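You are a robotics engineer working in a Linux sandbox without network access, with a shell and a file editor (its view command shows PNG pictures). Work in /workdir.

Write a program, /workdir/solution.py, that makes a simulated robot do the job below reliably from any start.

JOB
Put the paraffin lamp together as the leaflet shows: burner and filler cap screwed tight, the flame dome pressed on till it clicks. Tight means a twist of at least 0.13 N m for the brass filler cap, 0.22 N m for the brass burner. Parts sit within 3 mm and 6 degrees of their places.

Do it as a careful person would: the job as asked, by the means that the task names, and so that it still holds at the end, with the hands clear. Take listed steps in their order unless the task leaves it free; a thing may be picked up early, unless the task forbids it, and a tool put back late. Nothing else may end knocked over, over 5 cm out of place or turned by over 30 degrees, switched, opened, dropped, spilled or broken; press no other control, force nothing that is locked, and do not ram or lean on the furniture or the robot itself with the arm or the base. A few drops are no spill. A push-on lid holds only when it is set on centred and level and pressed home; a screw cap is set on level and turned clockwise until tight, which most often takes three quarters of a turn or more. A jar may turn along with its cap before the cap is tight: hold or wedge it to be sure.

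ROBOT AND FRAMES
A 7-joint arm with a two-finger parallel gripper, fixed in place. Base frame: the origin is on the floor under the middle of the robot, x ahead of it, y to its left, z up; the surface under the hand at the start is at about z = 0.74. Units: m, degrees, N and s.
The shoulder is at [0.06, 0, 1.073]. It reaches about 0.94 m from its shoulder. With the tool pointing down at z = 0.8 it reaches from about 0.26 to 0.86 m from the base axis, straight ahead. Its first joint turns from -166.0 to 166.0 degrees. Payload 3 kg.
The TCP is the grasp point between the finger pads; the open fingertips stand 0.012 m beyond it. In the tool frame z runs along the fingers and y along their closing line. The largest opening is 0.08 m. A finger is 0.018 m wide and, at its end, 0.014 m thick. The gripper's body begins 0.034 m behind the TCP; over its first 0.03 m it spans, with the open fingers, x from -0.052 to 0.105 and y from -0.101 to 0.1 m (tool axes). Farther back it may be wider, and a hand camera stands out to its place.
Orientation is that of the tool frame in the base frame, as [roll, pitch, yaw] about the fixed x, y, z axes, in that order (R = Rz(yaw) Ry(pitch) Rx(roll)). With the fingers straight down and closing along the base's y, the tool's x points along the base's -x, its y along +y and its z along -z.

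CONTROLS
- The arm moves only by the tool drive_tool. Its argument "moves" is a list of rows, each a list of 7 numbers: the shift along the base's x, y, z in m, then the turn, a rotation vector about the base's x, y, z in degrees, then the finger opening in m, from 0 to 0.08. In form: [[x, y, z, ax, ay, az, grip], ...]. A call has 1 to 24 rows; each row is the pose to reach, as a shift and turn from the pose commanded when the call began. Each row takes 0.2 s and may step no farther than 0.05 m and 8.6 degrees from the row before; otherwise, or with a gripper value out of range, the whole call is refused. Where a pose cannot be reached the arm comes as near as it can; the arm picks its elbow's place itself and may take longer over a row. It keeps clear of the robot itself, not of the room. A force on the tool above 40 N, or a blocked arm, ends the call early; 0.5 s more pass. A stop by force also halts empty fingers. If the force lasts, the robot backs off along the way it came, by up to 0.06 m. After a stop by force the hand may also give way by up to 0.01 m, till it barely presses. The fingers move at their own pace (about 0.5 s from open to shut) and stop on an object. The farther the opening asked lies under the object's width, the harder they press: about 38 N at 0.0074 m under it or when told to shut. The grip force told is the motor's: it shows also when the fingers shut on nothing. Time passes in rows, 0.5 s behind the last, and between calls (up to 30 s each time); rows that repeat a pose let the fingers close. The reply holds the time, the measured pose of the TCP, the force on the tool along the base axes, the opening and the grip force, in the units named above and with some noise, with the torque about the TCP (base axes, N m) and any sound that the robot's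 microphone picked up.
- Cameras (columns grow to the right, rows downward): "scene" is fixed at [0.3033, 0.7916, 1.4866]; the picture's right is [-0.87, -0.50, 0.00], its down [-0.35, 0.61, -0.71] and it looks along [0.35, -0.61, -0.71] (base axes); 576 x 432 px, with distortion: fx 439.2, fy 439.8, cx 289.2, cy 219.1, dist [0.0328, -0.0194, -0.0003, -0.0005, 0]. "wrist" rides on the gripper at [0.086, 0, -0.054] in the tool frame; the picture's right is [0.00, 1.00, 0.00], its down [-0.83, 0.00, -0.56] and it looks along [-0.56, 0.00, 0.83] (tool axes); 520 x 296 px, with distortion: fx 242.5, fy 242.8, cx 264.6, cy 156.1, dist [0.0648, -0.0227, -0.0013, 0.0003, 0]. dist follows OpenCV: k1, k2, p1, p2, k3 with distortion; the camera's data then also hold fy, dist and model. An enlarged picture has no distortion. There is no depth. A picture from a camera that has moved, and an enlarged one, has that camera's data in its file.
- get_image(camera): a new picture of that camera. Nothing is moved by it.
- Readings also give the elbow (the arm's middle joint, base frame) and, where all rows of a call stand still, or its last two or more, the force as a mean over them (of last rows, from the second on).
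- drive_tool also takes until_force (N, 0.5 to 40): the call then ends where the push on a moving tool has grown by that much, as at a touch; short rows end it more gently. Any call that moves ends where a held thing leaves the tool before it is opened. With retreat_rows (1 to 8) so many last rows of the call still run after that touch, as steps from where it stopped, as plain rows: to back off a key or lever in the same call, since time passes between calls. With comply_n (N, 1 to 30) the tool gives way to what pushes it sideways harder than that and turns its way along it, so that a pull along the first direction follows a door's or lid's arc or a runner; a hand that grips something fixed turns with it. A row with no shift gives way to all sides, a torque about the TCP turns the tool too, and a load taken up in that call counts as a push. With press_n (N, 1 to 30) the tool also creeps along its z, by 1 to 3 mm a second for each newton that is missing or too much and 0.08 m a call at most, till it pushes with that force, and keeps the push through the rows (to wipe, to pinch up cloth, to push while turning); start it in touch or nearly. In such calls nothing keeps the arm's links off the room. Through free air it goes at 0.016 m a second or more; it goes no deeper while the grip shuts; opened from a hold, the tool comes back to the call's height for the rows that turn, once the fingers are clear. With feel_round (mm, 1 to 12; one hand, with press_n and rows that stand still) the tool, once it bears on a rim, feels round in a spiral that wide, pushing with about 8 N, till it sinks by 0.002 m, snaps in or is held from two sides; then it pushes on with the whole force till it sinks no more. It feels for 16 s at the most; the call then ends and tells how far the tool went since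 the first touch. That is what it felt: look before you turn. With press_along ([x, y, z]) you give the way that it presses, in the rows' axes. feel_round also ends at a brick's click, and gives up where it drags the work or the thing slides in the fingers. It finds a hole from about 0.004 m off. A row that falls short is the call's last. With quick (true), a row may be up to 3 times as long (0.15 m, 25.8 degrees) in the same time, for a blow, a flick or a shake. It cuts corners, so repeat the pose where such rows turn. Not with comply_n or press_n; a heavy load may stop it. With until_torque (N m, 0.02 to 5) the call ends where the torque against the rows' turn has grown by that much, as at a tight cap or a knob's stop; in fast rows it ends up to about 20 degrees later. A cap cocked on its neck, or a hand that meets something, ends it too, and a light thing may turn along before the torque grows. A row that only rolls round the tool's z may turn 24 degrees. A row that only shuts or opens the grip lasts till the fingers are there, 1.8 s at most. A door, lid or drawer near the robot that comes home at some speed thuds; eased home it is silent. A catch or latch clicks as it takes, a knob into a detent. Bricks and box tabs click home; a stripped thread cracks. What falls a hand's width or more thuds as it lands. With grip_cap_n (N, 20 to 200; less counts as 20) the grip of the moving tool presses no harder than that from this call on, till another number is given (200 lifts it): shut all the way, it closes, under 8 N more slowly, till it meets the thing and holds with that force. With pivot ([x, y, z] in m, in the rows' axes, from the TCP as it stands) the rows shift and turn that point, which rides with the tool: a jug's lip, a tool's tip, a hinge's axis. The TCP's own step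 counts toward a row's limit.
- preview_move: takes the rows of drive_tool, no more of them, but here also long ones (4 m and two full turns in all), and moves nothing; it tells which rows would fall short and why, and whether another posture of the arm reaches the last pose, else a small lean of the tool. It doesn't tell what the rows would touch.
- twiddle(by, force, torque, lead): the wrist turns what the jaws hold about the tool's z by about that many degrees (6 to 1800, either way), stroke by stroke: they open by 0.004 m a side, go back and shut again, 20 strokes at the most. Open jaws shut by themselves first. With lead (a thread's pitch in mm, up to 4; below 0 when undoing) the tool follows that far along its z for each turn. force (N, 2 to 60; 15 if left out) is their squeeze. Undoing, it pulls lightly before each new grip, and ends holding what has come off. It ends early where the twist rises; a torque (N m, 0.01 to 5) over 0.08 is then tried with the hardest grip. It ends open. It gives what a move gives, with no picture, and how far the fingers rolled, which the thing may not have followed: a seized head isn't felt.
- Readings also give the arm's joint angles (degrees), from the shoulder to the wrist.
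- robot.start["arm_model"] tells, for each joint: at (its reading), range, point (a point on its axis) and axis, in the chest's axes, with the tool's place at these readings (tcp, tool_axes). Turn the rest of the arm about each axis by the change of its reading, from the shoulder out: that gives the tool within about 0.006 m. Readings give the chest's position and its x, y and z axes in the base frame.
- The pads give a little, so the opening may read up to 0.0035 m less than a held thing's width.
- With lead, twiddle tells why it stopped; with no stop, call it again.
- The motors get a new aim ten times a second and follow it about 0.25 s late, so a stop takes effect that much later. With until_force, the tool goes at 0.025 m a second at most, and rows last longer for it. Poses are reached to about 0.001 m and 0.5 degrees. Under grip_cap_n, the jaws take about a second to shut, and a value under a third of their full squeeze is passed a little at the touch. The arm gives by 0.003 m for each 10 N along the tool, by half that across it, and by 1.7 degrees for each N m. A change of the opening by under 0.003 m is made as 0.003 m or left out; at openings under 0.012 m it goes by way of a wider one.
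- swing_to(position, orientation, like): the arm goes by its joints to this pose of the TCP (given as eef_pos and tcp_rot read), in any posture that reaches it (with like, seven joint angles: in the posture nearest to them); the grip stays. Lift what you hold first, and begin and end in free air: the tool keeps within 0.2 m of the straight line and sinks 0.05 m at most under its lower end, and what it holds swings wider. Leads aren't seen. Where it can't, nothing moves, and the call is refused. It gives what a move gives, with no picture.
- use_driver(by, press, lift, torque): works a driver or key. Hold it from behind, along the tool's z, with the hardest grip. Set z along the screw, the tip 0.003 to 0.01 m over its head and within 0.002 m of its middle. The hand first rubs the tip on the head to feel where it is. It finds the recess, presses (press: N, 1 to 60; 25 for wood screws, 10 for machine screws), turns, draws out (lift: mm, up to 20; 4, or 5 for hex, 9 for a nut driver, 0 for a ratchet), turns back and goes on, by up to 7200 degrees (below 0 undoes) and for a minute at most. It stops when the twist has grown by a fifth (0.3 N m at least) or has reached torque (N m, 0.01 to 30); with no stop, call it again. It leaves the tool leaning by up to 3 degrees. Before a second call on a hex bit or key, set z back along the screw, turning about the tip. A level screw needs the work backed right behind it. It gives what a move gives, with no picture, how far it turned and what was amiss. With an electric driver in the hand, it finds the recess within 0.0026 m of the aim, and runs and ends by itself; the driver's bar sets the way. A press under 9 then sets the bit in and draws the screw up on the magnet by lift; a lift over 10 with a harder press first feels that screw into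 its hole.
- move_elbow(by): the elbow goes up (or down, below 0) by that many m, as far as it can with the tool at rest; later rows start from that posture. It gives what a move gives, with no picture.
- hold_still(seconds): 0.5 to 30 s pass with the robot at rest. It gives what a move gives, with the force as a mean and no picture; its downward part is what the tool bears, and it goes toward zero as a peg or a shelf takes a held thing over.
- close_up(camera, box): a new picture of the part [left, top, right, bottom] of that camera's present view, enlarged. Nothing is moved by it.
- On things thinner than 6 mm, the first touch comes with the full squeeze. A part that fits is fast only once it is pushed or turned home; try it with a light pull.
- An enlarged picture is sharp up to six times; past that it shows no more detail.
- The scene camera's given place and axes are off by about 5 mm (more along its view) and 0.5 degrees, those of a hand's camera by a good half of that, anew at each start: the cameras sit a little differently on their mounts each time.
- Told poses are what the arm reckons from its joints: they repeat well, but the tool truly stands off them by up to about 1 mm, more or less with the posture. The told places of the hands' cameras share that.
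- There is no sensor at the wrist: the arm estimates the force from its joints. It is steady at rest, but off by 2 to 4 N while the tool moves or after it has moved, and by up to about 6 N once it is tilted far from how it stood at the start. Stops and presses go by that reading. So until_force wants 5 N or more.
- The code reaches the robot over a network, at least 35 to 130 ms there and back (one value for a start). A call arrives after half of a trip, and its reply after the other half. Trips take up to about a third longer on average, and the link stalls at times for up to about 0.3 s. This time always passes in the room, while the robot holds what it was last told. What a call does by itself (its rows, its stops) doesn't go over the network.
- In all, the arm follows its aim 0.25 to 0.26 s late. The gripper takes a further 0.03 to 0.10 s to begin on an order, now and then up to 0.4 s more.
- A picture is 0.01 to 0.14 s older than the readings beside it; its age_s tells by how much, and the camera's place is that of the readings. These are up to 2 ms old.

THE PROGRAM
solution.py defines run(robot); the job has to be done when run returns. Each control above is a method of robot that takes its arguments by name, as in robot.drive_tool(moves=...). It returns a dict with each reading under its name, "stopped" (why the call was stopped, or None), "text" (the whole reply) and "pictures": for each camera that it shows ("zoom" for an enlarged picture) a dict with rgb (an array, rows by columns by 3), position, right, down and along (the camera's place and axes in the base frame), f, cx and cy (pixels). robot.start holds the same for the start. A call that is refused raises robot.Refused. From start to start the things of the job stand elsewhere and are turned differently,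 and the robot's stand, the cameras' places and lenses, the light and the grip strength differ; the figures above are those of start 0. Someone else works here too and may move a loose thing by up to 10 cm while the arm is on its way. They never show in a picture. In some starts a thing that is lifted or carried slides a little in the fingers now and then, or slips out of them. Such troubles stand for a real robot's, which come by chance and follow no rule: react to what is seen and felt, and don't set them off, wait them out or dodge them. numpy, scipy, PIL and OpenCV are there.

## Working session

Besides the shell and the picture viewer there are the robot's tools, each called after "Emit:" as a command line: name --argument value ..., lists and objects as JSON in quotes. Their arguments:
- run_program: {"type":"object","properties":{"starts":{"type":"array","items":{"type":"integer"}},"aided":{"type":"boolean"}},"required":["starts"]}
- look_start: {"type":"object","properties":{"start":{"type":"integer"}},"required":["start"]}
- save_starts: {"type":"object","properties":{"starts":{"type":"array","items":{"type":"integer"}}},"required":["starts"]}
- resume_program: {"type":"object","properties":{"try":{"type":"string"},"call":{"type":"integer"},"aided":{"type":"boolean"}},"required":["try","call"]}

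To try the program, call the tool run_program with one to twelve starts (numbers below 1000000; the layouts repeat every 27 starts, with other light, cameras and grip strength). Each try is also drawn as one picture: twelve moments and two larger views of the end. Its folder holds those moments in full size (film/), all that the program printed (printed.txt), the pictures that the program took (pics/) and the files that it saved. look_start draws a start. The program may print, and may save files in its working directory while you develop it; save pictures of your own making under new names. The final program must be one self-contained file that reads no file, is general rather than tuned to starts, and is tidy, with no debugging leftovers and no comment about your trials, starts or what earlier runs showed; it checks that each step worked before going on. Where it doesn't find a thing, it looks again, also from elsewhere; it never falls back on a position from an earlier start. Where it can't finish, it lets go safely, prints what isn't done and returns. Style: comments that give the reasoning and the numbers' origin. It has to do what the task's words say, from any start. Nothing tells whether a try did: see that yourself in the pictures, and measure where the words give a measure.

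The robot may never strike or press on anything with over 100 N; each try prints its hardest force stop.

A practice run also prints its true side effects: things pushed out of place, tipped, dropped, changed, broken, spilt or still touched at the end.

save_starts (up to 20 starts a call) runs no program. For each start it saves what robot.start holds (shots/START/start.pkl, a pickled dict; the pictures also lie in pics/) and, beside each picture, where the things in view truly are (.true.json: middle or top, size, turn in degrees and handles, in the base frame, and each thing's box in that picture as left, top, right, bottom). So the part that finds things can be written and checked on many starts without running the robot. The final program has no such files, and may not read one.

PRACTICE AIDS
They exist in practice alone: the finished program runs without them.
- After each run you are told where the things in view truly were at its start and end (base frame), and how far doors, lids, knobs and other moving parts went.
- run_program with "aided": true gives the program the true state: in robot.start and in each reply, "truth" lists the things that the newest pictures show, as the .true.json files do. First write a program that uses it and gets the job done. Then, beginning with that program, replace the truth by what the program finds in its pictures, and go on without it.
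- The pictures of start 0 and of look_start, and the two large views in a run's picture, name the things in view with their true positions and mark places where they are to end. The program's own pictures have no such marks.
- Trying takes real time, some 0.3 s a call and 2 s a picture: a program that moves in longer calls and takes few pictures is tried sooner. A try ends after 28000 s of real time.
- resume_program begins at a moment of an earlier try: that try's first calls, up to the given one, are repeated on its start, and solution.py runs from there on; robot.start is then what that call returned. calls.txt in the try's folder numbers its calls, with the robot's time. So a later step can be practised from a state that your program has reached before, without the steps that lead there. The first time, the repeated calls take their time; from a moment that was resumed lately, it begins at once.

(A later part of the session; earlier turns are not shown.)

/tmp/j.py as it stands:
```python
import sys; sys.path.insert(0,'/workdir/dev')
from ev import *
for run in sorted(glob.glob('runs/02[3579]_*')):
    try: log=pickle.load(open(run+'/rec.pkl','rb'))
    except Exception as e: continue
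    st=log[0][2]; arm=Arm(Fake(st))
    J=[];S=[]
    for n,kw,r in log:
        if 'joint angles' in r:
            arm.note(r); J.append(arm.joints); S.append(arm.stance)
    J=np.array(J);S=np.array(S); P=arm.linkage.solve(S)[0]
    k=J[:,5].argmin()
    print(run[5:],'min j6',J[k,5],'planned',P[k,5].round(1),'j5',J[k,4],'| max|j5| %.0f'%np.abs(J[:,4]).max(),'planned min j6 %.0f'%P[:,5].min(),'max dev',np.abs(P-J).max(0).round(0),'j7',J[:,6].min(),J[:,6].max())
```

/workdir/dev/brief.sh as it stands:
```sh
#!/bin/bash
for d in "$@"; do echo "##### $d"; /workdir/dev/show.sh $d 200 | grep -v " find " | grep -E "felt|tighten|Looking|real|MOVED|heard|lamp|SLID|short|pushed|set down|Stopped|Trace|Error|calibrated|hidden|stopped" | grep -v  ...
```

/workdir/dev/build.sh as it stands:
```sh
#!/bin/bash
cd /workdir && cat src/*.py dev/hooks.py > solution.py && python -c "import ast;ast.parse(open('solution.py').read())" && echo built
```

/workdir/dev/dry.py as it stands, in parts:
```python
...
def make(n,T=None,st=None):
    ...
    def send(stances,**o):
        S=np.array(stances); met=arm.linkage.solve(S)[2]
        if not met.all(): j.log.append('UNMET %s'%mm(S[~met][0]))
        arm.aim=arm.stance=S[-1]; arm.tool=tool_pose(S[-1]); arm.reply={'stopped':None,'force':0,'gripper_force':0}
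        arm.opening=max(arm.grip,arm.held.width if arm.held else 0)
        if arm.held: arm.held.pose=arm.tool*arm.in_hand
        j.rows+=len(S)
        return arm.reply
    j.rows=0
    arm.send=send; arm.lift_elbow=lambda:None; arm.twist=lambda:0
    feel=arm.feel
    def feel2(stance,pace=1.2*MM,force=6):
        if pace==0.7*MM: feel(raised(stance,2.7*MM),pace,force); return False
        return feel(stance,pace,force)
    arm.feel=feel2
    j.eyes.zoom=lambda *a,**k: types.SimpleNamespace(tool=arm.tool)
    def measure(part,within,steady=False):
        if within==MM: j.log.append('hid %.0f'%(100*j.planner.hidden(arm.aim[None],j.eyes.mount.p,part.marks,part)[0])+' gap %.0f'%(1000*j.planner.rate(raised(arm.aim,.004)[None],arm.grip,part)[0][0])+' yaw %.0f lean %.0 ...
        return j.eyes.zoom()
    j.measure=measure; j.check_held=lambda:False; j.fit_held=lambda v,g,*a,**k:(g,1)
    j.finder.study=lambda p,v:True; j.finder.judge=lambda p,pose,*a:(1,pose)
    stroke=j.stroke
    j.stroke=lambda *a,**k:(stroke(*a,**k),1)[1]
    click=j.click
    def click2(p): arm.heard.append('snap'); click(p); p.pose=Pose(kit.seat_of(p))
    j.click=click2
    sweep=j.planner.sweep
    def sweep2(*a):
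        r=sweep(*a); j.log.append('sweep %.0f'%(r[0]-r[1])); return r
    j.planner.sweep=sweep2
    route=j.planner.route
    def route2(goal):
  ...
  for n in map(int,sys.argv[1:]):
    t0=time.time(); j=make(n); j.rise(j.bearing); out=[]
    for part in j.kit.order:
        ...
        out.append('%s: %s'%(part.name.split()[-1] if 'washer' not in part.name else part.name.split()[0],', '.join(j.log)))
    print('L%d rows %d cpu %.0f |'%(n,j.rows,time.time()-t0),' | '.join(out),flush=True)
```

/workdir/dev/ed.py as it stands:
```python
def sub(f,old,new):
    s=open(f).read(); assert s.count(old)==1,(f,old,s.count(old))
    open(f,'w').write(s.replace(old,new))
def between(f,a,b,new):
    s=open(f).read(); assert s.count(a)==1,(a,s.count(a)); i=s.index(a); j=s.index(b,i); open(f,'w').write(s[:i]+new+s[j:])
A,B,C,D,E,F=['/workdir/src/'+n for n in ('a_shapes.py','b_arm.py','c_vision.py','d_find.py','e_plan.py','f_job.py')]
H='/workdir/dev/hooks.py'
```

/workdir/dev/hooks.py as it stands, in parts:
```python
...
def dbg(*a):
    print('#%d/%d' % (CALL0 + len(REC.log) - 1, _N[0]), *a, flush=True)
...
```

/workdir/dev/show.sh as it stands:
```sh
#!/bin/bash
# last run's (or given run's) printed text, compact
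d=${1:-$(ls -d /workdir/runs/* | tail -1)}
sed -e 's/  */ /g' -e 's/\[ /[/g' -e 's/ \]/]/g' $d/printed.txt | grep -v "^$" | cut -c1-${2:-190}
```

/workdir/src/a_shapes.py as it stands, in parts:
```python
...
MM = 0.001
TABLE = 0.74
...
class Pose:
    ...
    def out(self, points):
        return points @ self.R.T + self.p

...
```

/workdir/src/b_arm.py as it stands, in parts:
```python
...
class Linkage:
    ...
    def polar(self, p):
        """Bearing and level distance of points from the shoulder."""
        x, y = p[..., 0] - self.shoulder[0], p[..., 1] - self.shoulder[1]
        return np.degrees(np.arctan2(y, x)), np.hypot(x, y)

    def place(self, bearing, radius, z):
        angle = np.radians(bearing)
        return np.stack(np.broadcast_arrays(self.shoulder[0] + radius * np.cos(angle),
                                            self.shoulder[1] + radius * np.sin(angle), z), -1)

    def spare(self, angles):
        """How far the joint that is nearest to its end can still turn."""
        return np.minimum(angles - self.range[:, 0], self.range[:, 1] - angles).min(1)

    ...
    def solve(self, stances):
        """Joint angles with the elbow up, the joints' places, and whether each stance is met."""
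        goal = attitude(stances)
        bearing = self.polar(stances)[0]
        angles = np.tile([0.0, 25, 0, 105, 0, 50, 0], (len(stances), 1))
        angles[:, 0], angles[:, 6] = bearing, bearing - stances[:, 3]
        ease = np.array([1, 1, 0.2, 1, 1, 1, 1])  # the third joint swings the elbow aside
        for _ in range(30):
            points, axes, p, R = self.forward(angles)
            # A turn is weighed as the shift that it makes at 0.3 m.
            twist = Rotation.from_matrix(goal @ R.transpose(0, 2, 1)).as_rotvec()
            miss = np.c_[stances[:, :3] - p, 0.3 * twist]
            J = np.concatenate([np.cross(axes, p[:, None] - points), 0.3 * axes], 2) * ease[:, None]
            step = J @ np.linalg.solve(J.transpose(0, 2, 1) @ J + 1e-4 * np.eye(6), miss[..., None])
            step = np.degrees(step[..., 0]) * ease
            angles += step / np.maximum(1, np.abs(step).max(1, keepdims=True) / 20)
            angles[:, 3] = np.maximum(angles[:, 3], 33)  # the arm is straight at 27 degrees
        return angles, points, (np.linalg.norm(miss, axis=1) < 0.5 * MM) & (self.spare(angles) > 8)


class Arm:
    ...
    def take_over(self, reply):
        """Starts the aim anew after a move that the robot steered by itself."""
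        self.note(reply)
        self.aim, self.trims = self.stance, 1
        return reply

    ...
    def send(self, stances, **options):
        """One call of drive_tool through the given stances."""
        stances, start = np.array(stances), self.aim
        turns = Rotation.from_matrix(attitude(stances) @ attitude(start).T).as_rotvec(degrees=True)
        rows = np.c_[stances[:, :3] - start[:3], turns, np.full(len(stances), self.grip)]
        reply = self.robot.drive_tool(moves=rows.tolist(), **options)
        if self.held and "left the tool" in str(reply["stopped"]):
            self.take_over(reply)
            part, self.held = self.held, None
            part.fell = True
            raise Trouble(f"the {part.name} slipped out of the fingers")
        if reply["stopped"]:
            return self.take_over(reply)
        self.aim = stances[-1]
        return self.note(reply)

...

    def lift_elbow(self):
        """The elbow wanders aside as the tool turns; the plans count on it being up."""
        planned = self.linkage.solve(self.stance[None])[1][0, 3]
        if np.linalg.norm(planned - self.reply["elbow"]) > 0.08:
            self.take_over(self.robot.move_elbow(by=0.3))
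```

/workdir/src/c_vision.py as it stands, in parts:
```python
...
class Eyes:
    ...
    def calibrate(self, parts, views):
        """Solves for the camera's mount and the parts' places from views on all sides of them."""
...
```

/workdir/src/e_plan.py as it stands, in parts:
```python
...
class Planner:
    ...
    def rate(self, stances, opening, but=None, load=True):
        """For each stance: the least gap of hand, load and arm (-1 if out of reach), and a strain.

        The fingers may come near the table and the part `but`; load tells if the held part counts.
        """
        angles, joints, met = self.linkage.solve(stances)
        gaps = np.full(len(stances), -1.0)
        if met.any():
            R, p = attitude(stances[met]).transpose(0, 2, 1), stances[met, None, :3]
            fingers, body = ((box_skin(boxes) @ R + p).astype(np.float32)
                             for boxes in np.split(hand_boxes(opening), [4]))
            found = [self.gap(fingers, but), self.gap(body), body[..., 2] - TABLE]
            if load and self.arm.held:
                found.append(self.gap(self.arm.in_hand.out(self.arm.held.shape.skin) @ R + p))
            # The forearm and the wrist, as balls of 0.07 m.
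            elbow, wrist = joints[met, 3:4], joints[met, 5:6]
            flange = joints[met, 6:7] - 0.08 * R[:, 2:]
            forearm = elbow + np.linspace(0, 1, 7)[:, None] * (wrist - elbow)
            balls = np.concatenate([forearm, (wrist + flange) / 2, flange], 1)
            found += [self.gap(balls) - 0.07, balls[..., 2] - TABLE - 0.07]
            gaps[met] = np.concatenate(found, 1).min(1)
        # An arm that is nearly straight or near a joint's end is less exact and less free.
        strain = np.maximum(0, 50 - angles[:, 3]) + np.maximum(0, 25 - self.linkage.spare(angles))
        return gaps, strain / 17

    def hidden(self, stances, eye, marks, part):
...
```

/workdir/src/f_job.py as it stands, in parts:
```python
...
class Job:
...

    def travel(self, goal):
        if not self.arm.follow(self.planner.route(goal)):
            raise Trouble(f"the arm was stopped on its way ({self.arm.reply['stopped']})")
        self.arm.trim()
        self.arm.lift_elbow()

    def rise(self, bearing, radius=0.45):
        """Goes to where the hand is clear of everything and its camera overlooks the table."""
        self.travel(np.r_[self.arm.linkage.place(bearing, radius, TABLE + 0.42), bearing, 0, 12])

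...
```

```bash
cd /workdir; cat > /tmp/p.py <<'EOF'
import sys; sys.path.insert(0,'/workdir/dev')
from ed import *
sub(B,'''        return angles, points, (np.linalg.norm(miss, axis=1) < 0.5 * MM) & (self.spare(angles) > 8)
''','''        # Where the sixth joint nears 0, the hand is in line with the forearm and the wrist flips.
        met = (np.linalg.norm(miss, axis=1) < 0.5 * MM) & (angles[:, 5] > 15)
        return angles, points, met & (self.spare(angles) > 8)
''')
sub(B,'''        if reply["stopped"]:
            return self.take_over(reply)
        self.aim = stances[-1]
''','''        if "out of reach" in reply["text"] and not reply["stopped"]:
            reply["stopped"] = "out of reach"
        if reply["stopped"]:
            return self.take_over(reply)
        self.aim = stances[-1]
''')
sub(B,'''    def lift_elbow(self):
''','''    def unwind(self):
        """If joints have flipped over, swings them back high above the table."""
        if np.abs(self.linkage.solve(self.stance[None])[0][0] - self.joints).max() < 120:
            return
        climb = np.linspace(0, max(0, TABLE + 0.36 - self.stance[2]), 20)
        self.robot.drive_tool(moves=[[0, 0, z, 0, 0, 0, self.grip] for z in climb.tolist()])
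        bearing = self.linkage.polar(self.stance)[0]
        high = np.r_[self.linkage.place(bearing, 0.5, TABLE + 0.4), bearing, 0, 0]
        dbg('UNWIND', self.joints)
        self.take_over(self.robot.swing_to(
            position=high[:3].tolist(), orientation=[180, 0, float(bearing) + 180],
            like=self.linkage.solve(high[None])[0][0].tolist()))

    def lift_elbow(self):
''')
sub(F,'''    def travel(self, goal):
''','''    def travel(self, goal):
        self.arm.unwind()
''')
sub(E,'''        # An arm that is nearly straight or near a joint's end is less exact and less free.
        strain = np.maximum(0, 50 - angles[:, 3]) + np.maximum(0, 25 - self.linkage.spare(angles))
        return gaps, strain / 17
''','''        # An elbow or wrist that is nearly straight, or a joint near its end, is less free.
        strain = [50 - angles[:, 3], 35 - angles[:, 5], 25 - self.linkage.spare(angles)]
        return gaps, np.maximum(0, strain).sum(0) / 17
''')
sub('/workdir/dev/dry.py','''    stroke=j.stroke
    j.stroke=lambda *a,**k:(stroke(*a,**k),1)[1]
''','''    j.tighten=lambda t:True; arm.unwind=lambda:None
    arm.press=lambda f,S: send(S)
''')
sub('/workdir/dev/dry.py',"'force':0,'gripper_force':0}","'force':0,'gripper_force':0,'moment':[0,0,0]}; j.j6=min(j.j6,arm.linkage.solve(S)[0][:,5].min())")
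sub('/workdir/dev/dry.py',"    j.rows=0\n","    j.rows=0; j.j6=99\n")
sub('/workdir/dev/dry.py',"print('L%d rows %d cpu %.0f |'%(n,j.rows,time.time()-t0)","print('L%d rows %d cpu %.0f j6 %.0f |'%(n,j.rows,time.time()-t0,j.j6)")
sub('/workdir/dev/dry.py',"j.rise(j.bearing); out=[]","j.rise(j.bearing); out=[]; j.eyes.calibrate=lambda *a:1; j.calibrate(); out.append(', '.join(j.log))")
EOF
python /tmp/p.py; python /tmp/j.py; (python dev/dry.py 0 1 2 3 4 5 6 7 8 9 > /tmp/d1.txt 2>&1 &) ; python dev/dry.py 10 11 12 13 14 15 16 17 18 19 > /tmp/d2.txt 2>&1; sleep 20; cat /tmp/d1.txt /tmp/d2.txt | grep -o "^L[0-9]* rows [0-9]* cpu [0-9]* j6 [-0-9]*\|TROUBLE[^|]*\|UNMET[^,|]*\|NOT DONE\|route gap [-0-9]*\|Error.*"
```

```text
023_start1 min j6 14.7 planned 14.7 j5 -11.2 | max|j5| 34 planned min j6 15 max dev [54.  8. 47.  2. 34.  5. 23.] j7 -159.8 88.7
023_start2 min j6 5.5 planned 4.2 j5 -32.9 | max|j5| 45 planned min j6 4 max dev [41.  9. 43.  2. 53.  7. 39.] j7 -198.5 94.0
023_start3 min j6 6.9 planned 6.4 j5 -28.4 | max|j5| 56 planned min j6 6 max dev [57. 11. 57.  2. 36.  7. 21.] j7 -196.4 98.4
023_start4 min j6 12.1 planned 13.4 j5 8.6 | max|j5| 65 planned min j6 13 max dev [39.  7. 37.  1. 35.  6. 16.] j7 -193.4 104.0
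025_start1 min j6 7.6 planned 7.6 j5 6.4 | max|j5| 41 planned min j6 8 max dev [36.  8. 41.  2. 31.  7. 19.] j7 -186.4 101.0
027_start12 min j6 5.9 planned 7.0 j5 -8.6 | max|j5| 50 planned min j6 7 max dev [46.  9. 46.  3. 55.  7. 37.] j7 -197.2 102.5
027_start5 min j6 3.0 planned 2.3 j5 -40.9 | max|j5| 48 planned min j6 2 max dev [167. 130. 163.   3.  48.  12.  32.] j7 -201.6 105.9
027_start6 min j6 14.0 planned 14.3 j5 -5.5 | max|j5| 53 planned min j6 14 max dev [36.  9. 40.  2. 36.  7. 22.] j7 -194.9 98.8
027_start7 min j6 11.2 planned 10.9 j5 10.6 | max|j5| 40 planned min j6 11 max dev [33.  7. 39.  2. 30.  9. 19.] j7 -193.2 97.2
029_start11 min j6 -31.3 planned 15.5 j5 23.4 | max|j5| 98 planned min j6 1 max dev [ 51.  25.  59.  16. 161.  47. 144.] j7 -176.0 86.8
029_start8 min j6 -15.4 planned 3.4 j5 42.0 | max|j5| 58 planned min j6 -1 max dev [71. 25. 60. 12. 64. 27. 51.] j7 -189.2 97.7
029_start9 min j6 9.2 planned 13.9 j5 -16.7 | max|j5| 42 planned min j6 13 max dev [51.  9. 47.  3. 37.  6. 27.] j7 -159.1 91.1
L0 rows 1980 cpu 26 j6 16
L1 rows 2009 cpu 26 j6 20
L2 rows 2035 cpu 24 j6 18
L3 rows 2034 cpu 25 j6 19
L4 rows 1983 cpu 24 j6 19
L5 rows 2021 cpu 25 j6 16
L6 rows 2009 cpu 24 j6 23
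L7 rows 2010 cpu 22 j6 16
L8 rows 2031 cpu 25 j6 22
L9 rows 2004 cpu 24 j6 16
L10 rows 1975 cpu 26 j6 17
L11 rows 2050 cpu 24 j6 19
L12 rows 2001 cpu 24 j6 19
L13 rows 2009 cpu 25 j6 20
L14 rows 1987 cpu 25 j6 17
L15 rows 2018 cpu 26 j6 15
L16 rows 2073 cpu 24 j6 17
L17 rows 2011 cpu 23 j6 16
L18 rows 2010 cpu 23 j6 19
L19 rows 2022 cpu 24 j6 19
```

```bash
cd /workdir; dev/build.sh
```

```text
built
```

Emit:
run_program --starts '[8,10,13,14]' --aided true

```text
start 8: the program ran to its end; ended at 977 s after 824 calls; force stops 0; side effects: none; picture: runs/031_start8/film.png
truly, at the start (base frame, m): paraffin lamp tank middle [0.646, 0.225, 0.787], turned 91.0 degrees; small red washer middle [0.633, -0.131, 0.742], turned -39.0 degrees; wick tube middle [0.572, 0.114, 0.777], turned -38.0 degrees; cork washer middle [0.608, 0.016, 0.756], turned -62.0 degrees; shade ring middle [0.815, 0.045, 0.747], turned -70.0 degrees; chimney holder middle [0.481, 0.235, 0.748], turned 33.0 degrees; glass chimney middle [0.683, 0.46, 0.81], turned 158.0 degrees; lamp shade middle [0.876, -0.186, 0.789], turned -11.0 degrees; brass filler cap middle [0.393, -0.079, 0.748], turned 29.0 degrees; brass burner middle [0.671, 0.113, 0.757], turned -99.0 degrees; steel flame dome middle [0.439, 0.514, 0.751], turned 21.0 degrees; wick block middle [0.58, 0.35, 0.763], turned -90.0 degrees
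truly, at the end (base frame, m): paraffin lamp tank middle [0.643, 0.225, 0.787], turned 89.0 degrees; shade ring middle [0.643, 0.226, 0.851], turned 19.0 degrees; chimney holder middle [0.642, 0.226, 0.856], turned 65.0 degrees; glass chimney middle [0.643, 0.226, 0.922], turned -147.0 degrees; lamp shade middle [0.641, 0.226, 0.897], turned 13.0 degrees; steel flame dome middle [0.643, 0.225, 0.869], turned -31.0 degrees

start 10: the program ran to its end; ended at 1764 s after 1826 calls; force stops 0; side effects: none; picture: runs/031_start10/film.png
truly, at the start (base frame, m): paraffin lamp tank middle [0.636, 0.078, 0.787], turned -84.0 degrees; small red washer middle [0.462, 0.087, 0.742], turned -114.0 degrees; wick tube middle [0.712, 0.204, 0.777], turned 64.0 degrees; cork washer middle [0.492, -0.094, 0.756], turned -75.0 degrees; shade ring middle [0.734, -0.118, 0.747], turned 16.0 degrees; chimney holder middle [0.34, 0.279, 0.748], turned 41.0 degrees; glass chimney middle [0.656, 0.396, 0.81], turned -40.0 degrees; lamp shade middle [0.712, -0.322, 0.789], turned -135.0 degrees; brass filler cap middle [0.539, -0.282, 0.748], turned 90.0 degrees; brass burner middle [0.644, 0.23, 0.757], turned 164.0 degrees; steel flame dome middle [0.432, 0.171, 0.751], turned -110.0 degrees; wick block middle [0.53, 0.25, 0.763], turned -90.0 degrees; washer board middle [0.499, -0.118, 0.747], turned -75.0 degrees
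truly, at the end (base frame, m): paraffin lamp tank middle [0.636, 0.078, 0.787], turned -85.0 degrees; wick tube middle [0.636, 0.079, 0.831], turned 94.0 degrees; shade ring middle [0.635, 0.078, 0.851], turned 14.0 degrees; chimney holder middle [0.34, 0.279, 0.748], turned 41.0 degrees; glass chimney middle [0.656, 0.396, 0.81], turned -40.0 degrees; lamp shade middle [0.712, -0.322, 0.789], turned -135.0 degrees; brass filler cap middle [0.641, 0.025, 0.832], turned 84.0 degrees; brass burner middle [0.636, 0.078, 0.841], turned -98.0 degrees; steel flame dome middle [0.432, 0.171, 0.751], turned -110.0 degrees; wick block middle [0.53, 0.25, 0.763], turned -90.0 degrees

start 13: the program ran to its end; ended at 2197 s after 2078 calls; force stops 1, the hardest at 40 N; side effects: none; picture: runs/031_start13/film.png
truly, at the start (base frame, m): paraffin lamp tank middle [0.6, 0.239, 0.787], turned 166.0 degrees; small red washer middle [0.831, 0.205, 0.742], turned 74.0 degrees; wick tube middle [0.381, 0.316, 0.777], turned -12.0 degrees; cork washer middle [0.52, 0.053, 0.756], turned -75.0 degrees; shade ring middle [0.7, 0.044, 0.747], turned 92.0 degrees; chimney holder middle [0.658, 0.511, 0.748], turned -54.0 degrees; glass chimney middle [0.339, 0.471, 0.81], turned -160.0 degrees; lamp shade middle [0.702, -0.175, 0.789], turned -3.0 degrees; brass filler cap middle [0.433, -0.096, 0.748], turned 43.0 degrees; brass burner middle [0.438, 0.203, 0.757], turned -51.0 degrees; steel flame dome middle [0.505, 0.62, 0.751], turned -132.0 degrees; washer board middle [0.527, 0.029, 0.747], turned -75.0 degrees
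truly, at the end (base frame, m): paraffin lamp tank middle [0.598, 0.238, 0.787], turned 165.0 degrees; small red washer middle [0.546, 0.252, 0.822], turned 177.0 degrees; wick tube middle [0.597, 0.238, 0.831], turned 14.0 degrees; cork washer middle [0.598, 0.237, 0.822], turned -49.0 degrees; shade ring middle [0.598, 0.239, 0.851], turned 158.0 degrees; chimney holder middle [0.658, 0.511, 0.748], turned -54.0 degrees; glass chimney middle [0.339, 0.471, 0.81], turned -160.0 degrees; lamp shade middle [0.702, -0.175, 0.789], turned -3.0 degrees; brass filler cap middle [0.546, 0.252, 0.832], turned -6.0 degrees; brass burner middle [0.598, 0.238, 0.841], turned -46.0 degrees; steel flame dome middle [0.505, 0.62, 0.751], turned -132.0 degrees; wick block middle [0.53, 0.4, 0.763], turned -90.0 degrees

start 14: the program ran to its end; ended at 1578 s after 1482 calls; force stops 1, the hardest at 40 N; side effects: none; picture: runs/031_start14/film.png
truly, at the start (base frame, m): paraffin lamp tank middle [0.46, 0.083, 0.787], turned -172.0 degrees; small red washer middle [0.434, -0.258, 0.742], turned -73.0 degrees; wick tube middle [0.68, 0.229, 0.777], turned 11.0 degrees; cork washer middle [0.514, -0.097, 0.756], turned -100.0 degrees; shade ring middle [0.715, -0.041, 0.747], turned -95.0 degrees; chimney holder middle [0.354, 0.297, 0.748], turned 113.0 degrees; glass chimney middle [0.712, 0.101, 0.81], turned -53.0 degrees; lamp shade middle [0.707, -0.323, 0.789], turned -51.0 degrees; brass filler cap middle [0.581, -0.082, 0.748], turned 129.0 degrees; brass burner middle [0.518, 0.378, 0.757], turned 85.0 degrees; steel flame dome middle [0.675, 0.452, 0.751], turned 152.0 degrees; washer board middle [0.51, -0.121, 0.747], turned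 -100.0 degrees; wick block middle [0.53, 0.25, 0.763], turned -90.0 degrees
truly, at the end (base frame, m): paraffin lamp tank middle [0.46, 0.083, 0.787], turned -172.0 degrees; small red washer middle [0.408, 0.075, 0.822], turned 11.0 degrees; wick tube middle [0.46, 0.082, 0.831], turned 72.0 degrees; shade ring middle [0.459, 0.083, 0.851], turned -85.0 degrees; chimney holder middle [0.46, 0.083, 0.856], turned 130.0 degrees; glass chimney middle [0.712, 0.101, 0.81], turned -53.0 degrees; lamp shade middle [0.707, -0.323, 0.789], turned -51.0 degrees; brass filler cap middle [0.407, 0.076, 0.832], turned 152.0 degrees; steel flame dome middle [0.46, 0.083, 0.869], turned 108.0 degrees; washer board middle [0.51, -0.12, 0.747], turned -100.0 degrees
```

```bash
cd /workdir; dev/brief.sh runs/031_start8 runs/031_start10 runs/031_start13 runs/031_start14 | cut -c1-170 | awk '!s[$0]++' | head -120
```

```text
##### runs/031_start8
#164/0 calibrated 0.84 [2.1 -2.4 -9.8] [-1.3 -2.6 1.1] [641.8 223.5 741.1] [645.2 224.8 818.8] [644.6 277.7 818.9] T[646,225] y91 t0 z740
#224/33 SLID
#273/41 tightened True T[645,279] y69 t0 z824 T[645,226] y91 t0 z740
Looking again: the burner neck is not where it was.
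#390/98 set down burner [387.6 379.2 777. 59.2 0.1 12.9]
#553/116 felt None -29.97885763690236 [1.2, -0.3, 3.9] -0.02 T[644,278] y69 t0 z824 T[645,225] y9 t0 z826 T[645,225] y91 t0 z740
#554/116 tightened False T[645,225] y6 t0 z826 T[645,225] y91 t0 z740
#560/116 felt None -29.97885763690236 [3.5, -0.9, 2.5] -0.11 T[643,278] y69 t0 z824 T[644,225] y-24 t0 z826 T[644,225] y91 t0 z740
#561/116 tightened False T[644,225] y-27 t0 z826 T[644,225] y91 t0 z740
#567/116 felt None -30.07903217031491 [-2.1, -3.7, 4.8] -0.07 T[643,278] y69 t0 z824 T[643,225] y-57 t0 z826 T[643,225] y91 t0 z740
#568/116 tightened False T[643,225] y-60 t0 z826 T[643,225] y91 t0 z740
#606/122 tightened True T[643,225] y-63 t0 z824 T[643,225] y89 t0 z740
#636/145 SLID
 #729 drive_tool t=853.7 p=[0.6427, 0.2248, 0.8931] F=[-1.1, -1.5, 4.1] o=0.0 g=18.8 | heard: snap
The lamp is put together.
real 1517 s, cpu 352 s {'drive_tool': (280, 542), 'close_up': (472, 168), 'move_elbow': (6, 4), 'drive_tool/until_force': (56, 135), 'drive_tool/press_n': (10, 120)}
real peak MB 440
##### runs/031_start10
#117/0 calibrated 0.93 [-0.5 -2.1 -0.5] [-1.2 -4.2 -3.6] [634.9 78.5 738.5] [635. 78.5 818.7] [640.7 25.9 818.6] T[636,78] y-84 t0 z740
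#139/9 SLID
#223/31 tightened True T[641,25] y84 t0 z824 T[636,78] y-84 t0 z740
#399/105 tightened True T[636,78] y-98 t0 z824 T[636,78] y-85 t0 z740
#429/137 SLID
Looking again: the shade ring is not where it was.
Looking again: the hand has no room to grip the shade ring.
Stopped: it went wrong too often. Not done: shade ring, chimney holder, flame dome, glass chimney, shade.
real 7405 s, cpu 5105 s {'drive_tool': (327, 810), 'close_up': (1443, 493), 'drive_tool/until_force': (31, 63), 'move_elbow': (17, 12), 'drive_tool/press_n': (8, 87)}
real peak MB 547
##### runs/031_start13
#160/0 calibrated 0.92 [2.2 -2. 1.4] [1.6 2.9 0.7] [600. 238.6 738.5] [599.9 238.6 818.5] [548.4 250.8 818.5] T[600,239] y166 t0 z740
Looking again: the fingers did not come down beside the red washer.
#327/14 SLID
 #344 MOVED small red washer [0.548, 0.252, 0.832] t23 -> [0.548, 0.251, 0.822] t0, tcp [0.5482, 0.2507, 0.8368] t=321.0
#344/30 pushed [-0. -0.3 2.3 -0.1 -0. 0.2] [0.2, -1.5, 3.8] T[548,251] y179 t0 z820
Looking again: the filler cap is not where it was.
#557/84 tightened True T[548,251] y-4 t0 z824 T[600,239] y167 t0 z740
#591/107 SLID
#728/198 felt None -29.886750761070928 [3.5, 3.6, 2.7] -0.02 T[547,251] y-4 t0 z824 T[599,239] y-88 t0 z828 T[599,239] y167 t0 z740
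#729/198 tightened False T[599,239] y-91 t0 z828 T[599,239] y167 t0 z740
#735/198 felt None -29.786488961018563 [2.5, 0.9, 3.4] 0.0 T[547,251] y-4 t0 z824 T[598,239] y-121 t0 z827 T[598,239] y167 t0 z740
#736/198 tightened False T[598,239] y-124 t0 z827 T[598,239] y167 t0 z740
#742/198 felt None -29.88692529421766 [-1.2, 2.3, 5.3] -0.08 T[546,251] y-4 t0 z824 T[598,239] y-154 t0 z827 T[598,239] y167 t0 z740
#743/198 tightened False T[598,239] y-157 t0 z827 T[598,239] y167 t0 z740
#787/214 tightened True T[598,238] y-46 t0 z824 T[598,238] y165 t0 z740
 #2046 drive_tool t=2158.0 p=[0.7397, 0.0975, 0.7573] F=[0.6, 0.1, -0.5] o=0.0031 g=0.3 | stopped in row 1: the force on the tool passed its limit at 40 N (the readings a
#2051/386 SLID
#2060/389 SLID
real 11569 s, cpu 8796 s {'drive_tool': (410, 1097), 'close_up': (1603, 509), 'move_elbow': (17, 12), 'drive_tool/until_force': (37, 76), 'drive_tool/press_n': (11, 127)}
real peak MB 616
##### runs/031_start14
#158/0 calibrated 0.94 [1.2 -3.9 -1.7] [3.6 -2.2 -2.8] [460.3 82.4 739.5] [460.4 82.5 819.6] [408. 74.7 819.8] T[460,83] y-172 t0 z740
#263/31 tightened True T[407,75] y153 t0 z824 T[460,83] y-171 t0 z740
#390/89 short [-0.7 0. 8.2 -0. 0.1 0.3] [-2.4, -0.6, -2.3] T[460,83] y127 t0 z830
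#392/90 SLID
#440/106 tightened True T[460,83] y121 t0 z824 T[460,83] y-172 t0 z740
 #464 drive_tool t=557.9 p=[0.753, 0.0145, 0.7565] F=[-0.4, 0.2, 1.1] o=0.017 g=0.1 | stopped in row 6: the force on the tool passed its limit at 40 N (the readings are f
 #568 drive_tool t=690.9 p=[0.4606, 0.0822, 0.8928] F=[-2.4, -0.6, 1.5] o=0.0 g=20.7 | heard: snap
Looking again: the glass chimney is not where it was.
Stopped: it went wrong too often. Not done: glass chimney, shade.
real 4721 s, cpu 2557 s {'drive_tool': (327, 731), 'close_up': (1095, 352), 'move_elbow': (12, 8), 'drive_tool/until_force': (40, 94), 'drive_tool/press_n': (8, 84)}
real peak MB 598
```

```bash
cd /workdir; dev/show.sh runs/031_start10 170 | awk '/== shade ring/{f=1} f' | grep -v " find " | head -40; echo; dev/show.sh runs/031_start10 170 | awk '/== shade ring/{f=1} f' | grep " find " | head -14
```

```text
== shade ring call 409 t=509.0
#415/133 study shade ring 0.53 [733.5 -118. 737.7] moved [0.5 1.2 -2.3] tilt 0.1 T[734,-118] y16 t0 z740
#415/133 grasp shade ring [791.8 -151.5 754.4 60.1 0. 0.]
#418/134 measure shade ring [733.6 -117.8 738.3] moved [-0.1 0.7 0.] share 0.73 T[734,-118] y16 t0 z740
#423/135 measure shade ring [733.6 -117.8 738.5] moved [-0.1 0.5 0.] share 0.73 T[734,-118] y16 t0 z740
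#424/135 gripped 2.8 28.2 [0.4 -0. 0.7 -0.2 -0.1 0.]
#426/136 measure shade ring [733.5 -117.6 738.5] moved [-0.1 0.2 0.] share 0.81 T[734,-118] y16 t0 z740
#426/136 in hand [0.2 67.2 17.2] seen [-0. 0. -0.] [-0.1 -0.1 0.]
#429/137 held shade ring [0.5 -0.1 0.6] [0.5 0.1 -0.] share 0.84 was 0.42 o 2.8 [734. -118.1] 768.1 T[734,-119] y16 t1 z768
#429/137 SLID
#432/138 held shade ring [0.1 -0.1 0.1] [0.2 0. -0.] share 0.86 was 0.84 o 2.8 [634.5 77.9] 893.3 T[635,78] y14 t0 z894
#434/139 measure burner [634.9 78.2 822.7] moved [0.4 0.7 -0.] share 0.83 T[636,78] y-98 t0 z824
#437/140 held shade ring [0.1 -0.1 0.2] [0.3 0. -0.] share 0.84 was 0.74 o 2.8 [635.1 77.8] 871.8 T[636,78] y14 t0 z872
#437/140 over [0.2 -0.3 0.1 0. 0. -0.] T[636,78] y14 t0 z872 T[636,78] y-98 t0 z824
#439/140 down [0.4 -0.6 -0.6 0. 0.1 -0.] [0.0, -1.5, -0.3] T[636,78] y14 t0 z843
#448/154 study shade ring 0.49 [634.3 78.3 841.6] moved [-0.6 0.2 -1.1] tilt 0.7 T[635,78] y14 t0 z844
Looking again: the shade ring is not where it was.
#484/154 filler [656.4 127. 818.6] [42.8 28.7]
#581/168 study shade ring 0.24 [602. -626.2 825.6] moved [-8.1 -21.1 14.5] tilt 96.2 T[635,78] y14 t0 z844
Looking again: the shade ring is not where it was.
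#616/168 filler [640.4 26. 818.6] [60.3 30.4]
#713/182 study shade ring 0.24 [824.8 243.6 769.9] moved [57.6 -10.3 -31.] tilt 87.0 T[635,78] y14 t0 z844
Looking again: the shade ring is not where it was.
#750/182 filler [658.9 126. 818.6] [33.8 26.7]
#848/196 study shade ring 0.50 [739.7 -653.1 798.5] moved [0.5 5.1 -10.4] tilt 90.0 T[635,78] y14 t0 z844
Looking again: the hand has no room to grip the shade ring.
#886/196 filler [661.4 32.6 818.6] [50.3 35.2]
#986/210 study shade ring 0.46 [744.1 -658.6 786.7] moved [1.4 4.3 -22.5] tilt 90.0 T[635,78] y14 t0 z844
Looking again: the shade ring is not where it was.
#1022/210 filler [653.5 128.1 818.6] [33.8 29.3]
#1123/224 study shade ring 0.05 [754.5 -576.1 777.] moved [3.1 41.2 -35.7] tilt 91.1 T[635,78] y14 t0 z844
Looking again: the shade ring is not where it was.
#1160/224 filler [658.6 125.8 818.6] [39.2 23.9]
#1262/238 study shade ring 0.42 [638.7 -588. 797.5] moved [10.1 2.4 -12.7] tilt 90.1 T[635,78] y14 t0 z844
Looking again: the shade ring is not where it was.
#1300/238 filler [658.8 125.7 818.6] [38.3 26.9]
#1403/252 study shade ring 0.30 [790.7 -647.9 795.7] moved [64.1 -7.6 -13.2] tilt 91.5 T[635,78] y14 t0 z844
Looking again: the shade ring is not where it was.
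#1443/252 filler [658.6 125.8 818.6] [40.8 25.9]
#1543/266 study shade ring 0.09 [793.4 330.6 827.9] moved [11.6 8.4 20.2] tilt 104.8 T[635,78] y14 t0 z844

#484/154 find tank 0.58 (array([634.8, 78.6, 738.]), 0) T[636,78] y-85 t0 z740
#485/154 find leaflet 0.07 (array([154.9, 692.7, 866.6]), 58) 
#485/154 find shade 0.65 (array([710.6, -322. , 738.1]), 0) T[712,-322] y-135 t0 z740
#485/154 find shade ring 0.41 (array([634.2, 77. , 841.9]), 0) T[635,78] y14 t0 z844
#485/154 find glass chimney 0.58 (array([655. , 395.1, 738.5]), 0) T[656,396] y-40 t0 z740
#485/154 find wick block 0.54 (array([528.8, 249.8, 739.6]), 0) T[530,250] y-90 t0 z740
#485/154 find chimney holder 0.56 (array([338.9, 278.2, 736.9]), 0) T[340,279] y41 t0 z740
#485/154 find washer board 0.87 (array([496.6, -114.2, 745.5]), 0) T[498,-114] y-75 t0 z740
#485/154 find flame dome 0.60 (array([430.7, 170.9, 739.]), 0) T[432,171] y-110 t0 z740
#530/154 find leaflet 0.49 (array([300. , 887.1, 880.7]), 58) 
#530/154 find shade ring 0.43 (array([634. , 77.7, 841.8]), 0) T[635,78] y14 t0 z844
#575/154 find shade ring 0.68 (array([610.1, -605.1, 811.1]), 121) T[635,78] y14 t0 z844
#616/168 find tank 0.59 (array([634.9, 78.7, 737.6]), 0) T[636,78] y-85 t0 z740
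#617/168 find leaflet 0.37 (array([479.9, 779.8, 870.9]), 58) 
```

```bash
cd /workdir; dev/show.sh runs/031_start14 170 | awk '/== glass chimney/{f=1} f' | head -24;  dev/show.sh runs/031_start14 170 | grep "find glass" | head -3; echo; dev/show.sh runs/031_start14 230 | awk '/== shade ring/{f=1} /== chimney holder/{f=0} f'
```

```text
== glass chimney call 577 t=700.7
#584/223 study glass chimney 0.40 [860.6 319.2 732.9] moved [43.1 -118.6 -60.5] tilt 77.7 T[712,101] y-53 t0 z740
Looking again: the glass chimney is not where it was.
#618/223 find tank 0.44 (array([459.3, 83.4, 738.3]), 0) T[460,83] y-172 t0 z740
#619/223 find leaflet 0.89 (array([890.8, 337. , 874.4]), 58) 
#619/223 find shade 0.64 (array([707. , -323. , 738.5]), 0) T[707,-323] y-51 t0 z740
#619/223 find glass chimney 0.27 (array([828.1, 158.5, 740.5]), 0) T[712,101] y-53 t0 z740
#619/223 find wick block 0.57 (array([530.3, 249.5, 739.2]), 0) T[530,250] y-90 t0 z740
#619/223 find washer board 0.81 (array([509.5, -120.1, 745.4]), 0) T[510,-120] y-100 t0 z740
#666/223 find tank 0.11 (array([459.6, 82.2, 739.6]), 0) T[460,83] y-172 t0 z740
#666/223 find glass chimney 0.41 (array([712.9, 100.9, 739.8]), 0) T[712,101] y-53 t0 z740
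#711/223 find tank 0.44 (array([459.1, 82.9, 739.6]), 0) T[460,83] y-172 t0 z740
#711/223 find glass chimney 0.70 (array([402. , -104.6, 764.]), 91) T[712,101] y-53 t0 z740
#717/237 study glass chimney 0.40 [497.6 -149.7 766.5] moved [95.6 -45.1 -1.7] tilt 64.7 T[712,101] y-53 t0 z740
Looking again: the glass chimney is not where it was.
#753/237 find tank 0.45 (array([459.3, 82.8, 738.6]), 0) T[460,83] y-172 t0 z740
#753/237 filler [512. 77.3 819.8] [50.7 31.6]
#754/237 find leaflet 0.82 (array([890.6, 337.3, 874.7]), 58) 
#754/237 find shade 0.63 (array([707.2, -323.5, 738.8]), 0) T[707,-323] y-51 t0 z740
#754/237 find glass chimney 0.38 (array([462.5, -311.1, 768.4]), 87) T[712,101] y-53 t0 z740
#754/237 find wick block 0.63 (array([530.5, 249.4, 739.]), 0) T[530,250] y-90 t0 z740
#754/237 find washer board 0.82 (array([509.4, -120.4, 744.2]), 0) T[510,-120] y-100 t0 z740
#797/237 find glass chimney 0.54 (array([1010.4, -17.3, 764.]), 90) T[712,101] y-53 t0 z740
#803/251 study glass chimney 0.22 [977.9 49.7 815.9] moved [-32.5 67. 48.9] tilt 118.1 T[712,101] y-53 t0 z740
#35/0 find glass chimney 0.42 (array([715.9, 106.4, 738.8]), 0) T[712,101] y-53 t0 z740
#79/0 find glass chimney 0.44 (array([707.9, 108.3, 739.8]), 0) T[712,101] y-53 t0 z740
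#122/0 find glass chimney 0.58 (array([817.5, 437.8, 782.2]), 105) T[712,101] y-53 t0 z740

== shade ring call 451 t=536.7
#458/124 study shade ring 0.52 [715.7 -41.4 739.2] moved [0.4 -0.2 -0.8] tilt 0.5 T[715,-41] y-95 t0 z740
#458/124 grasp shade ring [752.9 14.6 755.9 -33.6 -0. 0.]
#461/125 measure shade ring [715.3 -41.7 739.8] moved [-0.2 -0.8 0.] share 0.62 T[715,-41] y-95 t0 z740
 #464 drive_tool t=557.9 p=[0.753, 0.0145, 0.7565] F=[-0.4, 0.2, 1.1] o=0.017 g=0.1 | stopped in row 6: the force on the tool passed its limit at 40 N (the readings are from after the stop); the commanded pose is now the measured 
#467/126 measure shade ring [716.1 -41.4 739.9] moved [0.8 0. 0.] share 0.52 T[715,-41] y-95 t0 z740
#468/126 gripped 1.4 29.4 [0.4 -0. 1. -0.1 -0.1 -0.1]
#470/127 measure shade ring [720.6 -44.1 739.9] moved [4.5 -2.7 0.] share 0.80 T[720,-43] y-90 t0 z740
#470/127 in hand [-5.7 -66.7 17.4] seen [0.3 0.3 -0.5] [-0. -0.1 0.]
#472/128 held shade ring [0. 0.1 0.1] [-0.1 0. 0.] share 0.84 was 0.79 o 1.4 [720.8 -44.2] 769.8 T[720,-44] y-90 t0 z769
#475/129 held shade ring [0. 0.1 0.2] [-0.3 0. 0.] share 0.85 was 0.80 o 1.4 [459.8 82.8] 893.7 T[459,83] y-85 t0 z893
#477/130 measure burner [459.7 82.6 823.6] moved [0. -0.2 -0.] share 0.94 T[460,83] y121 t0 z824
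#480/131 held shade ring [0. 0.1 0.3] [-0.4 0. 0.] share 0.84 was 0.72 o 1.4 [459.9 82.6] 872.6 T[460,83] y-85 t1 z871
#480/131 over [0.1 0. 0.1 -0. 0.1 -0.1] T[460,83] y-85 t1 z871 T[460,83] y121 t0 z824
#482/131 down [0.2 0.2 -0.6 -0. 0.1 -0.1] [-1.0, 0.8, -0.6] T[459,83] y-85 t0 z844
#491/145 study shade ring 0.51 [459.2 83.6 843.3] moved [-0.5 1.1 -0.3] tilt 0.4 T[459,83] y-85 t0 z844
```

```bash
cd /workdir; dev/show.sh runs/031_start13 190 | grep -v " find " | awk '/== red/{f=1} /== wick/{f=0} f' | cut -c1-170| head -60; echo ...;  dev/show.sh runs/031_start13 190 | grep -v " find " | awk '/== shade ring/{f=1} f' | cut -c1-150 | head -12; dev/show.sh runs/031_start13 190 | grep -v " find " | tail -22 | cut -c1-170
```

```text
== red washer call 160 t=126.6
#166/4 study red washer 0.61 [830.7 204.6 739.] moved [0.2 -1. -1.] tilt 0.3 T[831,205] y74 t0 z740
#166/4 grasp red washer [830.5 204.5 752. 34.9 0. -4.]
#169/5 measure red washer [830.6 204.5 738.6] moved [-0.4 -0.3 -0.] share 0.99 T[831,205] y74 t0 z740
#172/5 touch True [0.3 -0.2 2.3 0. -0.1 -0.]
Looking again: the fingers did not come down beside the red washer.
#209/5 filler [548.5 250.7 818.5] [95.3 14.9]
#309/9 study red washer 0.60 [830.5 204.4 739.] moved [-0.7 -2.5 -1.] tilt 0.4 T[831,205] y74 t0 z740
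#309/9 grasp red washer [830.3 204.3 752. 34.9 0. -4.]
#312/10 measure red washer [830.4 204.5 738.9] moved [-0.2 0.1 -0.] share 0.98 T[831,205] y74 t0 z740
#315/10 touch True [-0.6 0.2 2. 0.1 -0.2 -0.]
#318/11 measure red washer [830.4 204.5 738.8] moved [-0.2 -0.2 -0.] share 0.98 T[831,205] y74 t0 z740
#319/11 gripped 26.4 1.2 [0.4 -0. 2.1 -0.2 0.1 0.1]
#321/12 measure red washer [830.3 204.7 738.8] moved [-0.1 0.2 -0.] share 0.96 T[831,205] y75 t0 z740
#321/12 in hand [1.6 -0.2 14.9] seen [-1.1 0. 0.8] [-0. -0.2 0.]
#324/13 held red washer [-0.1 0. 0.1] [-0. -0. 0.] share 0.98 was 0.98 o 26.4 [830.2 203.7] 768.3 T[831,205] y75 t0 z770
#327/14 held red washer [-0.3 0. 0.4] [-0.1 -0.2 0.] share 0.98 was 0.72 o 26.4 [549. 250.7] 857.6 T[548,252] y177 t0 z859
#327/14 SLID
#328/15 measure filler neck [548.2 251. 818.5] moved [-0.3 0.3 -0.] share 0.83 
#331/16 held red washer [-0.7 -0. 0.5] [0. -0.4 -0.] share 0.98 was 0.97 o 26.4 [548.3 251.2] 836.7 T[547,252] y177 t0 z838
#331/16 over [0.1 0.2 0.2 -0.1 0.1 -0.2] T[547,252] y177 t0 z838 
#332/16 down [0.8 0. -0.1 -0.1 0.2 -0.1] [-1.3, 0.4, 4.3] T[548,252] y-177 t23 z823
#341/30 study red washer 0.59 [548.3 251.2 828.1] moved [0.1 0.3 9.7] tilt 23.6 T[548,252] y-177 t23 z823
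 #344 MOVED small red washer [0.548, 0.252, 0.832] t23 -> [0.548, 0.251, 0.822] t0, tcp [0.5482, 0.2507, 0.8368] t=321.0
#344/30 pushed [-0. -0.3 2.3 -0.1 -0. 0.2] [0.2, -1.5, 3.8] T[548,251] y179 t0 z820
#353/44 study red washer 0.60 [547.7 251.2 818.2] moved [-0.5 0.2 -0.3] tilt 1.2 T[548,251] y179 t0 z820
== filler cap call 353 t=331.3
#358/58 study filler cap 0.00 [641. 506.3 725.8] moved [-21.1 -16.1 -22.9] tilt 79.9 T[433,-96] y43 t0 z740
Looking again: the filler cap is not where it was.
#395/58 filler [548.3 250.6 818.5] [90.7 17.5]
#493/72 study filler cap 0.59 [432.3 -96.7 738.8] moved [-1.2 -1.8 -1.8] tilt 1.0 T[433,-96] y43 t0 z740
#493/72 grasp filler cap [432.9 -97. 755.6 155.4 0. -13.]
#496/73 measure filler cap [432.4 -96.7 738.6] moved [0.3 -0. -0.] share 0.79 T[433,-96] y43 t0 z740
#501/74 measure filler cap [432.7 -95.9 738.5] moved [0.6 0.7 -0.] share 0.72 T[433,-96] y43 t0 z740
#502/74 gripped 24.299999999999997 20.4 [-0.2 0.4 -0.4 -0. -0. 0.1]
#504/75 measure filler cap [432.5 -96.4 738.5] moved [-0.1 -0.5 -0.] share 0.88 T[433,-97] y43 t0 z740
#504/75 in hand [4.9 -0.1 16.1] seen [-0.4 0. 0.3] [-0.2 0.2 0.1]
#507/76 held filler cap [-0. 0. 0.] [-0.1 -0.1 0.] share 0.95 was 0.95 o 24.3 [434.5 -97.6] 768.3 T[434,-97] y43 t0 z770
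#510/77 held filler cap [-0.9 0. 0.6] [-0. -1.1 0.] share 0.98 was 0.94 o 24.3 [547.9 251.] 857.3 T[547,252] y5 t0 z859
#512/78 measure filler neck [548.5 251.2 818.5] moved [0.2 0.6 -0.] share 0.99 
#515/79 held filler cap [-0.7 0. 0.5] [-0. -1.1 0.] share 0.97 was 0.92 o 24.3 [548. 251.1] 836.0 T[548,252] y5 t0 z838
#515/79 over [-0.4 -0.2 -0.5 0.1 -0.1 -0.1] T[548,252] y5 t0 z838 
#516/79 down [0.2 -0.8 4.4 0.1 -0.1 -0.2] [-0.5, 0.5, -0.6] T[548,251] y6 t0 z828
#525/83 study filler cap 0.60 [547.6 250.8 827.] moved [-0.9 -0.5 0.] tilt 3.1 T[548,251] y6 t0 z828
#525/83 sweep 227.21568990629967 -82.78431009370033
#529/84 measure filler cap [547.7 250.9 826.3] moved [0.5 0.5 -0.] share 0.77 T[548,251] y6 t0 z828
#535/84 stroke 285.0 [0.9 -1. 1.5 -0. 0.3 0.1] [0.4, -0.8, 3.9] 17.4 T[548,251] y82 t0 z827 T[600,239] y167 t0 z740
#540/84 stroke 285.0 [0.8 -0.5 1.5 -0.1 0.2 0.4] [-0.2, 0.4, 3.8] 17.9 T[548,251] y157 t0 z826 T[600,239] y166 t0 z740
#545/84 stroke 285.0 [0.7 -0.7 1.5 -0.1 0.2 0.1] [0.6, -0.1, 4.7] 18.1 T[548,251] y-128 t0 z825 T[600,239] y166 t0 z740
#550/84 stroke 285.0 [0.7 -1.3 1.5 0.3 0.2 0.2] [1.6, -2.4, 6.7] 17.2 T[548,251] y-4 t0 z824 T[600,239] y166 t0 z740
== down filler cap call 551 t=529.3
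#555/84 pressed [-0.6, 0.3, 3.8] -0.1 26.6
 #556 drive_tool t=534.6 p=[0.548, 0.2509, 0.8386] F=[0.8, -1.0, -1.5] o=0.0241 g=26.8 | stopped in row 3: the torque grew by the amount asked; the commanded pose is now 
#556/84 felt stopped in row 3: the torque grew by the amount asked; the commanded pose is now the measured one -3.4156899062996544 [0.8, -1.0, -1.5] -0.27 T[548,251] y-4 
#557/84 slipped [0.2 0.5 0.3 -32.6 0.1 -0.1] [0.8, -0.6, -1.3] -0.02
#557/84 tightened True T[548,251] y-4 t0 z824 T[600,239] y167 t0 z740
#558/84 opened T[548,251] y-4 t0 z824 T[600,239] y167 t0 z740
#567/88 study filler cap 0.63 [547.3 250.8 822.6] moved [-0.4 -0.1 0.1] tilt 0.7 T[548,251] y-4 t0 z824
...
== shade ring call 797 t=904.0
#803/242 study shade ring 0.47 [698.8 44.2 738.3] moved [-2.9 -1.5 -1.7] tilt 0.2 T[700,44] y92 t0 z740
Looking again: the shade ring is not where it was.
#839/242 filler [546.2 254.1 818.5] [93.5 17.7]
#936/256 study shade ring 0.22 [143.2 692.4 810.3] moved [-12.2 12.6 -4.2] tilt 121.4 T[700,44] y92 t0 z740
Looking again: the shade ring is not where it was.
#978/256 filler [545.4 252. 818.5] [72.8 19.]
#1031/270 study shade ring 0.22 [749.3 -484.7 804.7] moved [4.7 26.6 -4.1] tilt 87.9 T[700,44] y92 t0 z740
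Looking again: the shade ring is not where it was.
#1067/270 filler [546.1 252.9 818.5] [86.1 18.4]
#1165/284 study shade ring 0.47 [785.3 -535.8 791.7] moved [40.7 -24.5 -17.] tilt 90.1 T[700,44] y92 t0 z740
Looking again: the shade ring is not where it was.
#2037/382 study shade ring 0.56 [699.2 43.8 738.5] moved [-25. -16.3 -61.8] tilt 1.1 T[700,44] y92 t0 z740
#2037/382 grasp shade ring [738.8 98.1 755.2 -36.1 -0. 0.]
#2040/383 measure shade ring [699.5 43.8 738.7] moved [0.4 -0.2 -0.] share 0.81 T[700,44] y92 t0 z740
#2045/384 measure shade ring [699.5 43.8 738.7] moved [-0.1 0. -0.] share 0.84 T[700,44] y92 t0 z740
 #2046 drive_tool t=2158.0 p=[0.7397, 0.0975, 0.7573] F=[0.6, 0.1, -0.5] o=0.0031 g=0.3 | stopped in row 1: the force on the tool passed its limit at 40 N (the readings a
#2046/384 gripped 3.1 0.3 [0.6 -0.7 1.9 -0. 0. -0.1]
#2048/385 measure shade ring [695.7 47.1 738.7] moved [-3.7 3.3 -0.] share 0.84 T[696,48] y87 t0 z740
#2048/385 in hand [5.9 -66.4 18.4] seen [-0.1 -0.1 0.2] [-0.2 -0.2 0.]
#2051/386 held shade ring [-0.6 -0.4 0.7] [-0.6 0.1 -0.] share 0.85 was 0.48 o 1.4 [695.5 47.5] 769.2 T[696,47] y88 t1 z768
#2051/386 SLID
#2054/387 held shade ring [-0. -0. 0.4] [-0.2 0. -0.] share 0.84 was 0.77 o 1.4 [597.2 239.6] 892.7 T[597,241] y157 t0 z893
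#2057/388 measure burner [597.1 238.7 822.5] moved [-0.1 -0.6 -0.] share 0.75 T[598,238] y-46 t0 z824
#2060/389 held shade ring [-0. 0. 0.5] [-0.3 0. -0.] share 0.84 was 0.67 o 1.4 [596.5 239.] 870.7 T[597,240] y158 t1 z870
#2060/389 SLID
#2063/390 held shade ring [-0. -0. 0.1] [-0. -0.1 0.] share 0.83 was 0.84 o 1.4 [597.3 239.1] 871.7 T[598,240] y158 t0 z873
#2063/390 over [0.1 0.3 0.1 0.1 -0.1 0.1] T[598,240] y158 t0 z873 T[598,238] y-46 t0 z824
#2065/390 down [-0.1 -0.3 -0.7 0.1 -0.2 0.1] [-0.9, 0.0, -0.5] T[597,239] y158 t1 z843
#2074/404 study shade ring 0.47 [596.8 238.7 841.8] moved [-0.3 -0. -0.7] tilt 0.7 T[598,239] y158 t0 z844
Looking again: the shade ring is not where it was.
Stopped: it went wrong too often. Not done: shade ring, chimney holder, flame dome, glass chimney, shade.
real 11569 s, cpu 8796 s {'drive_tool': (410, 1097), 'close_up': (1603, 509), 'move_elbow': (17, 12), 'drive_tool/until_force': (37, 76), 'drive_tool/press_n': (11, 127)}
real peak MB 616
```

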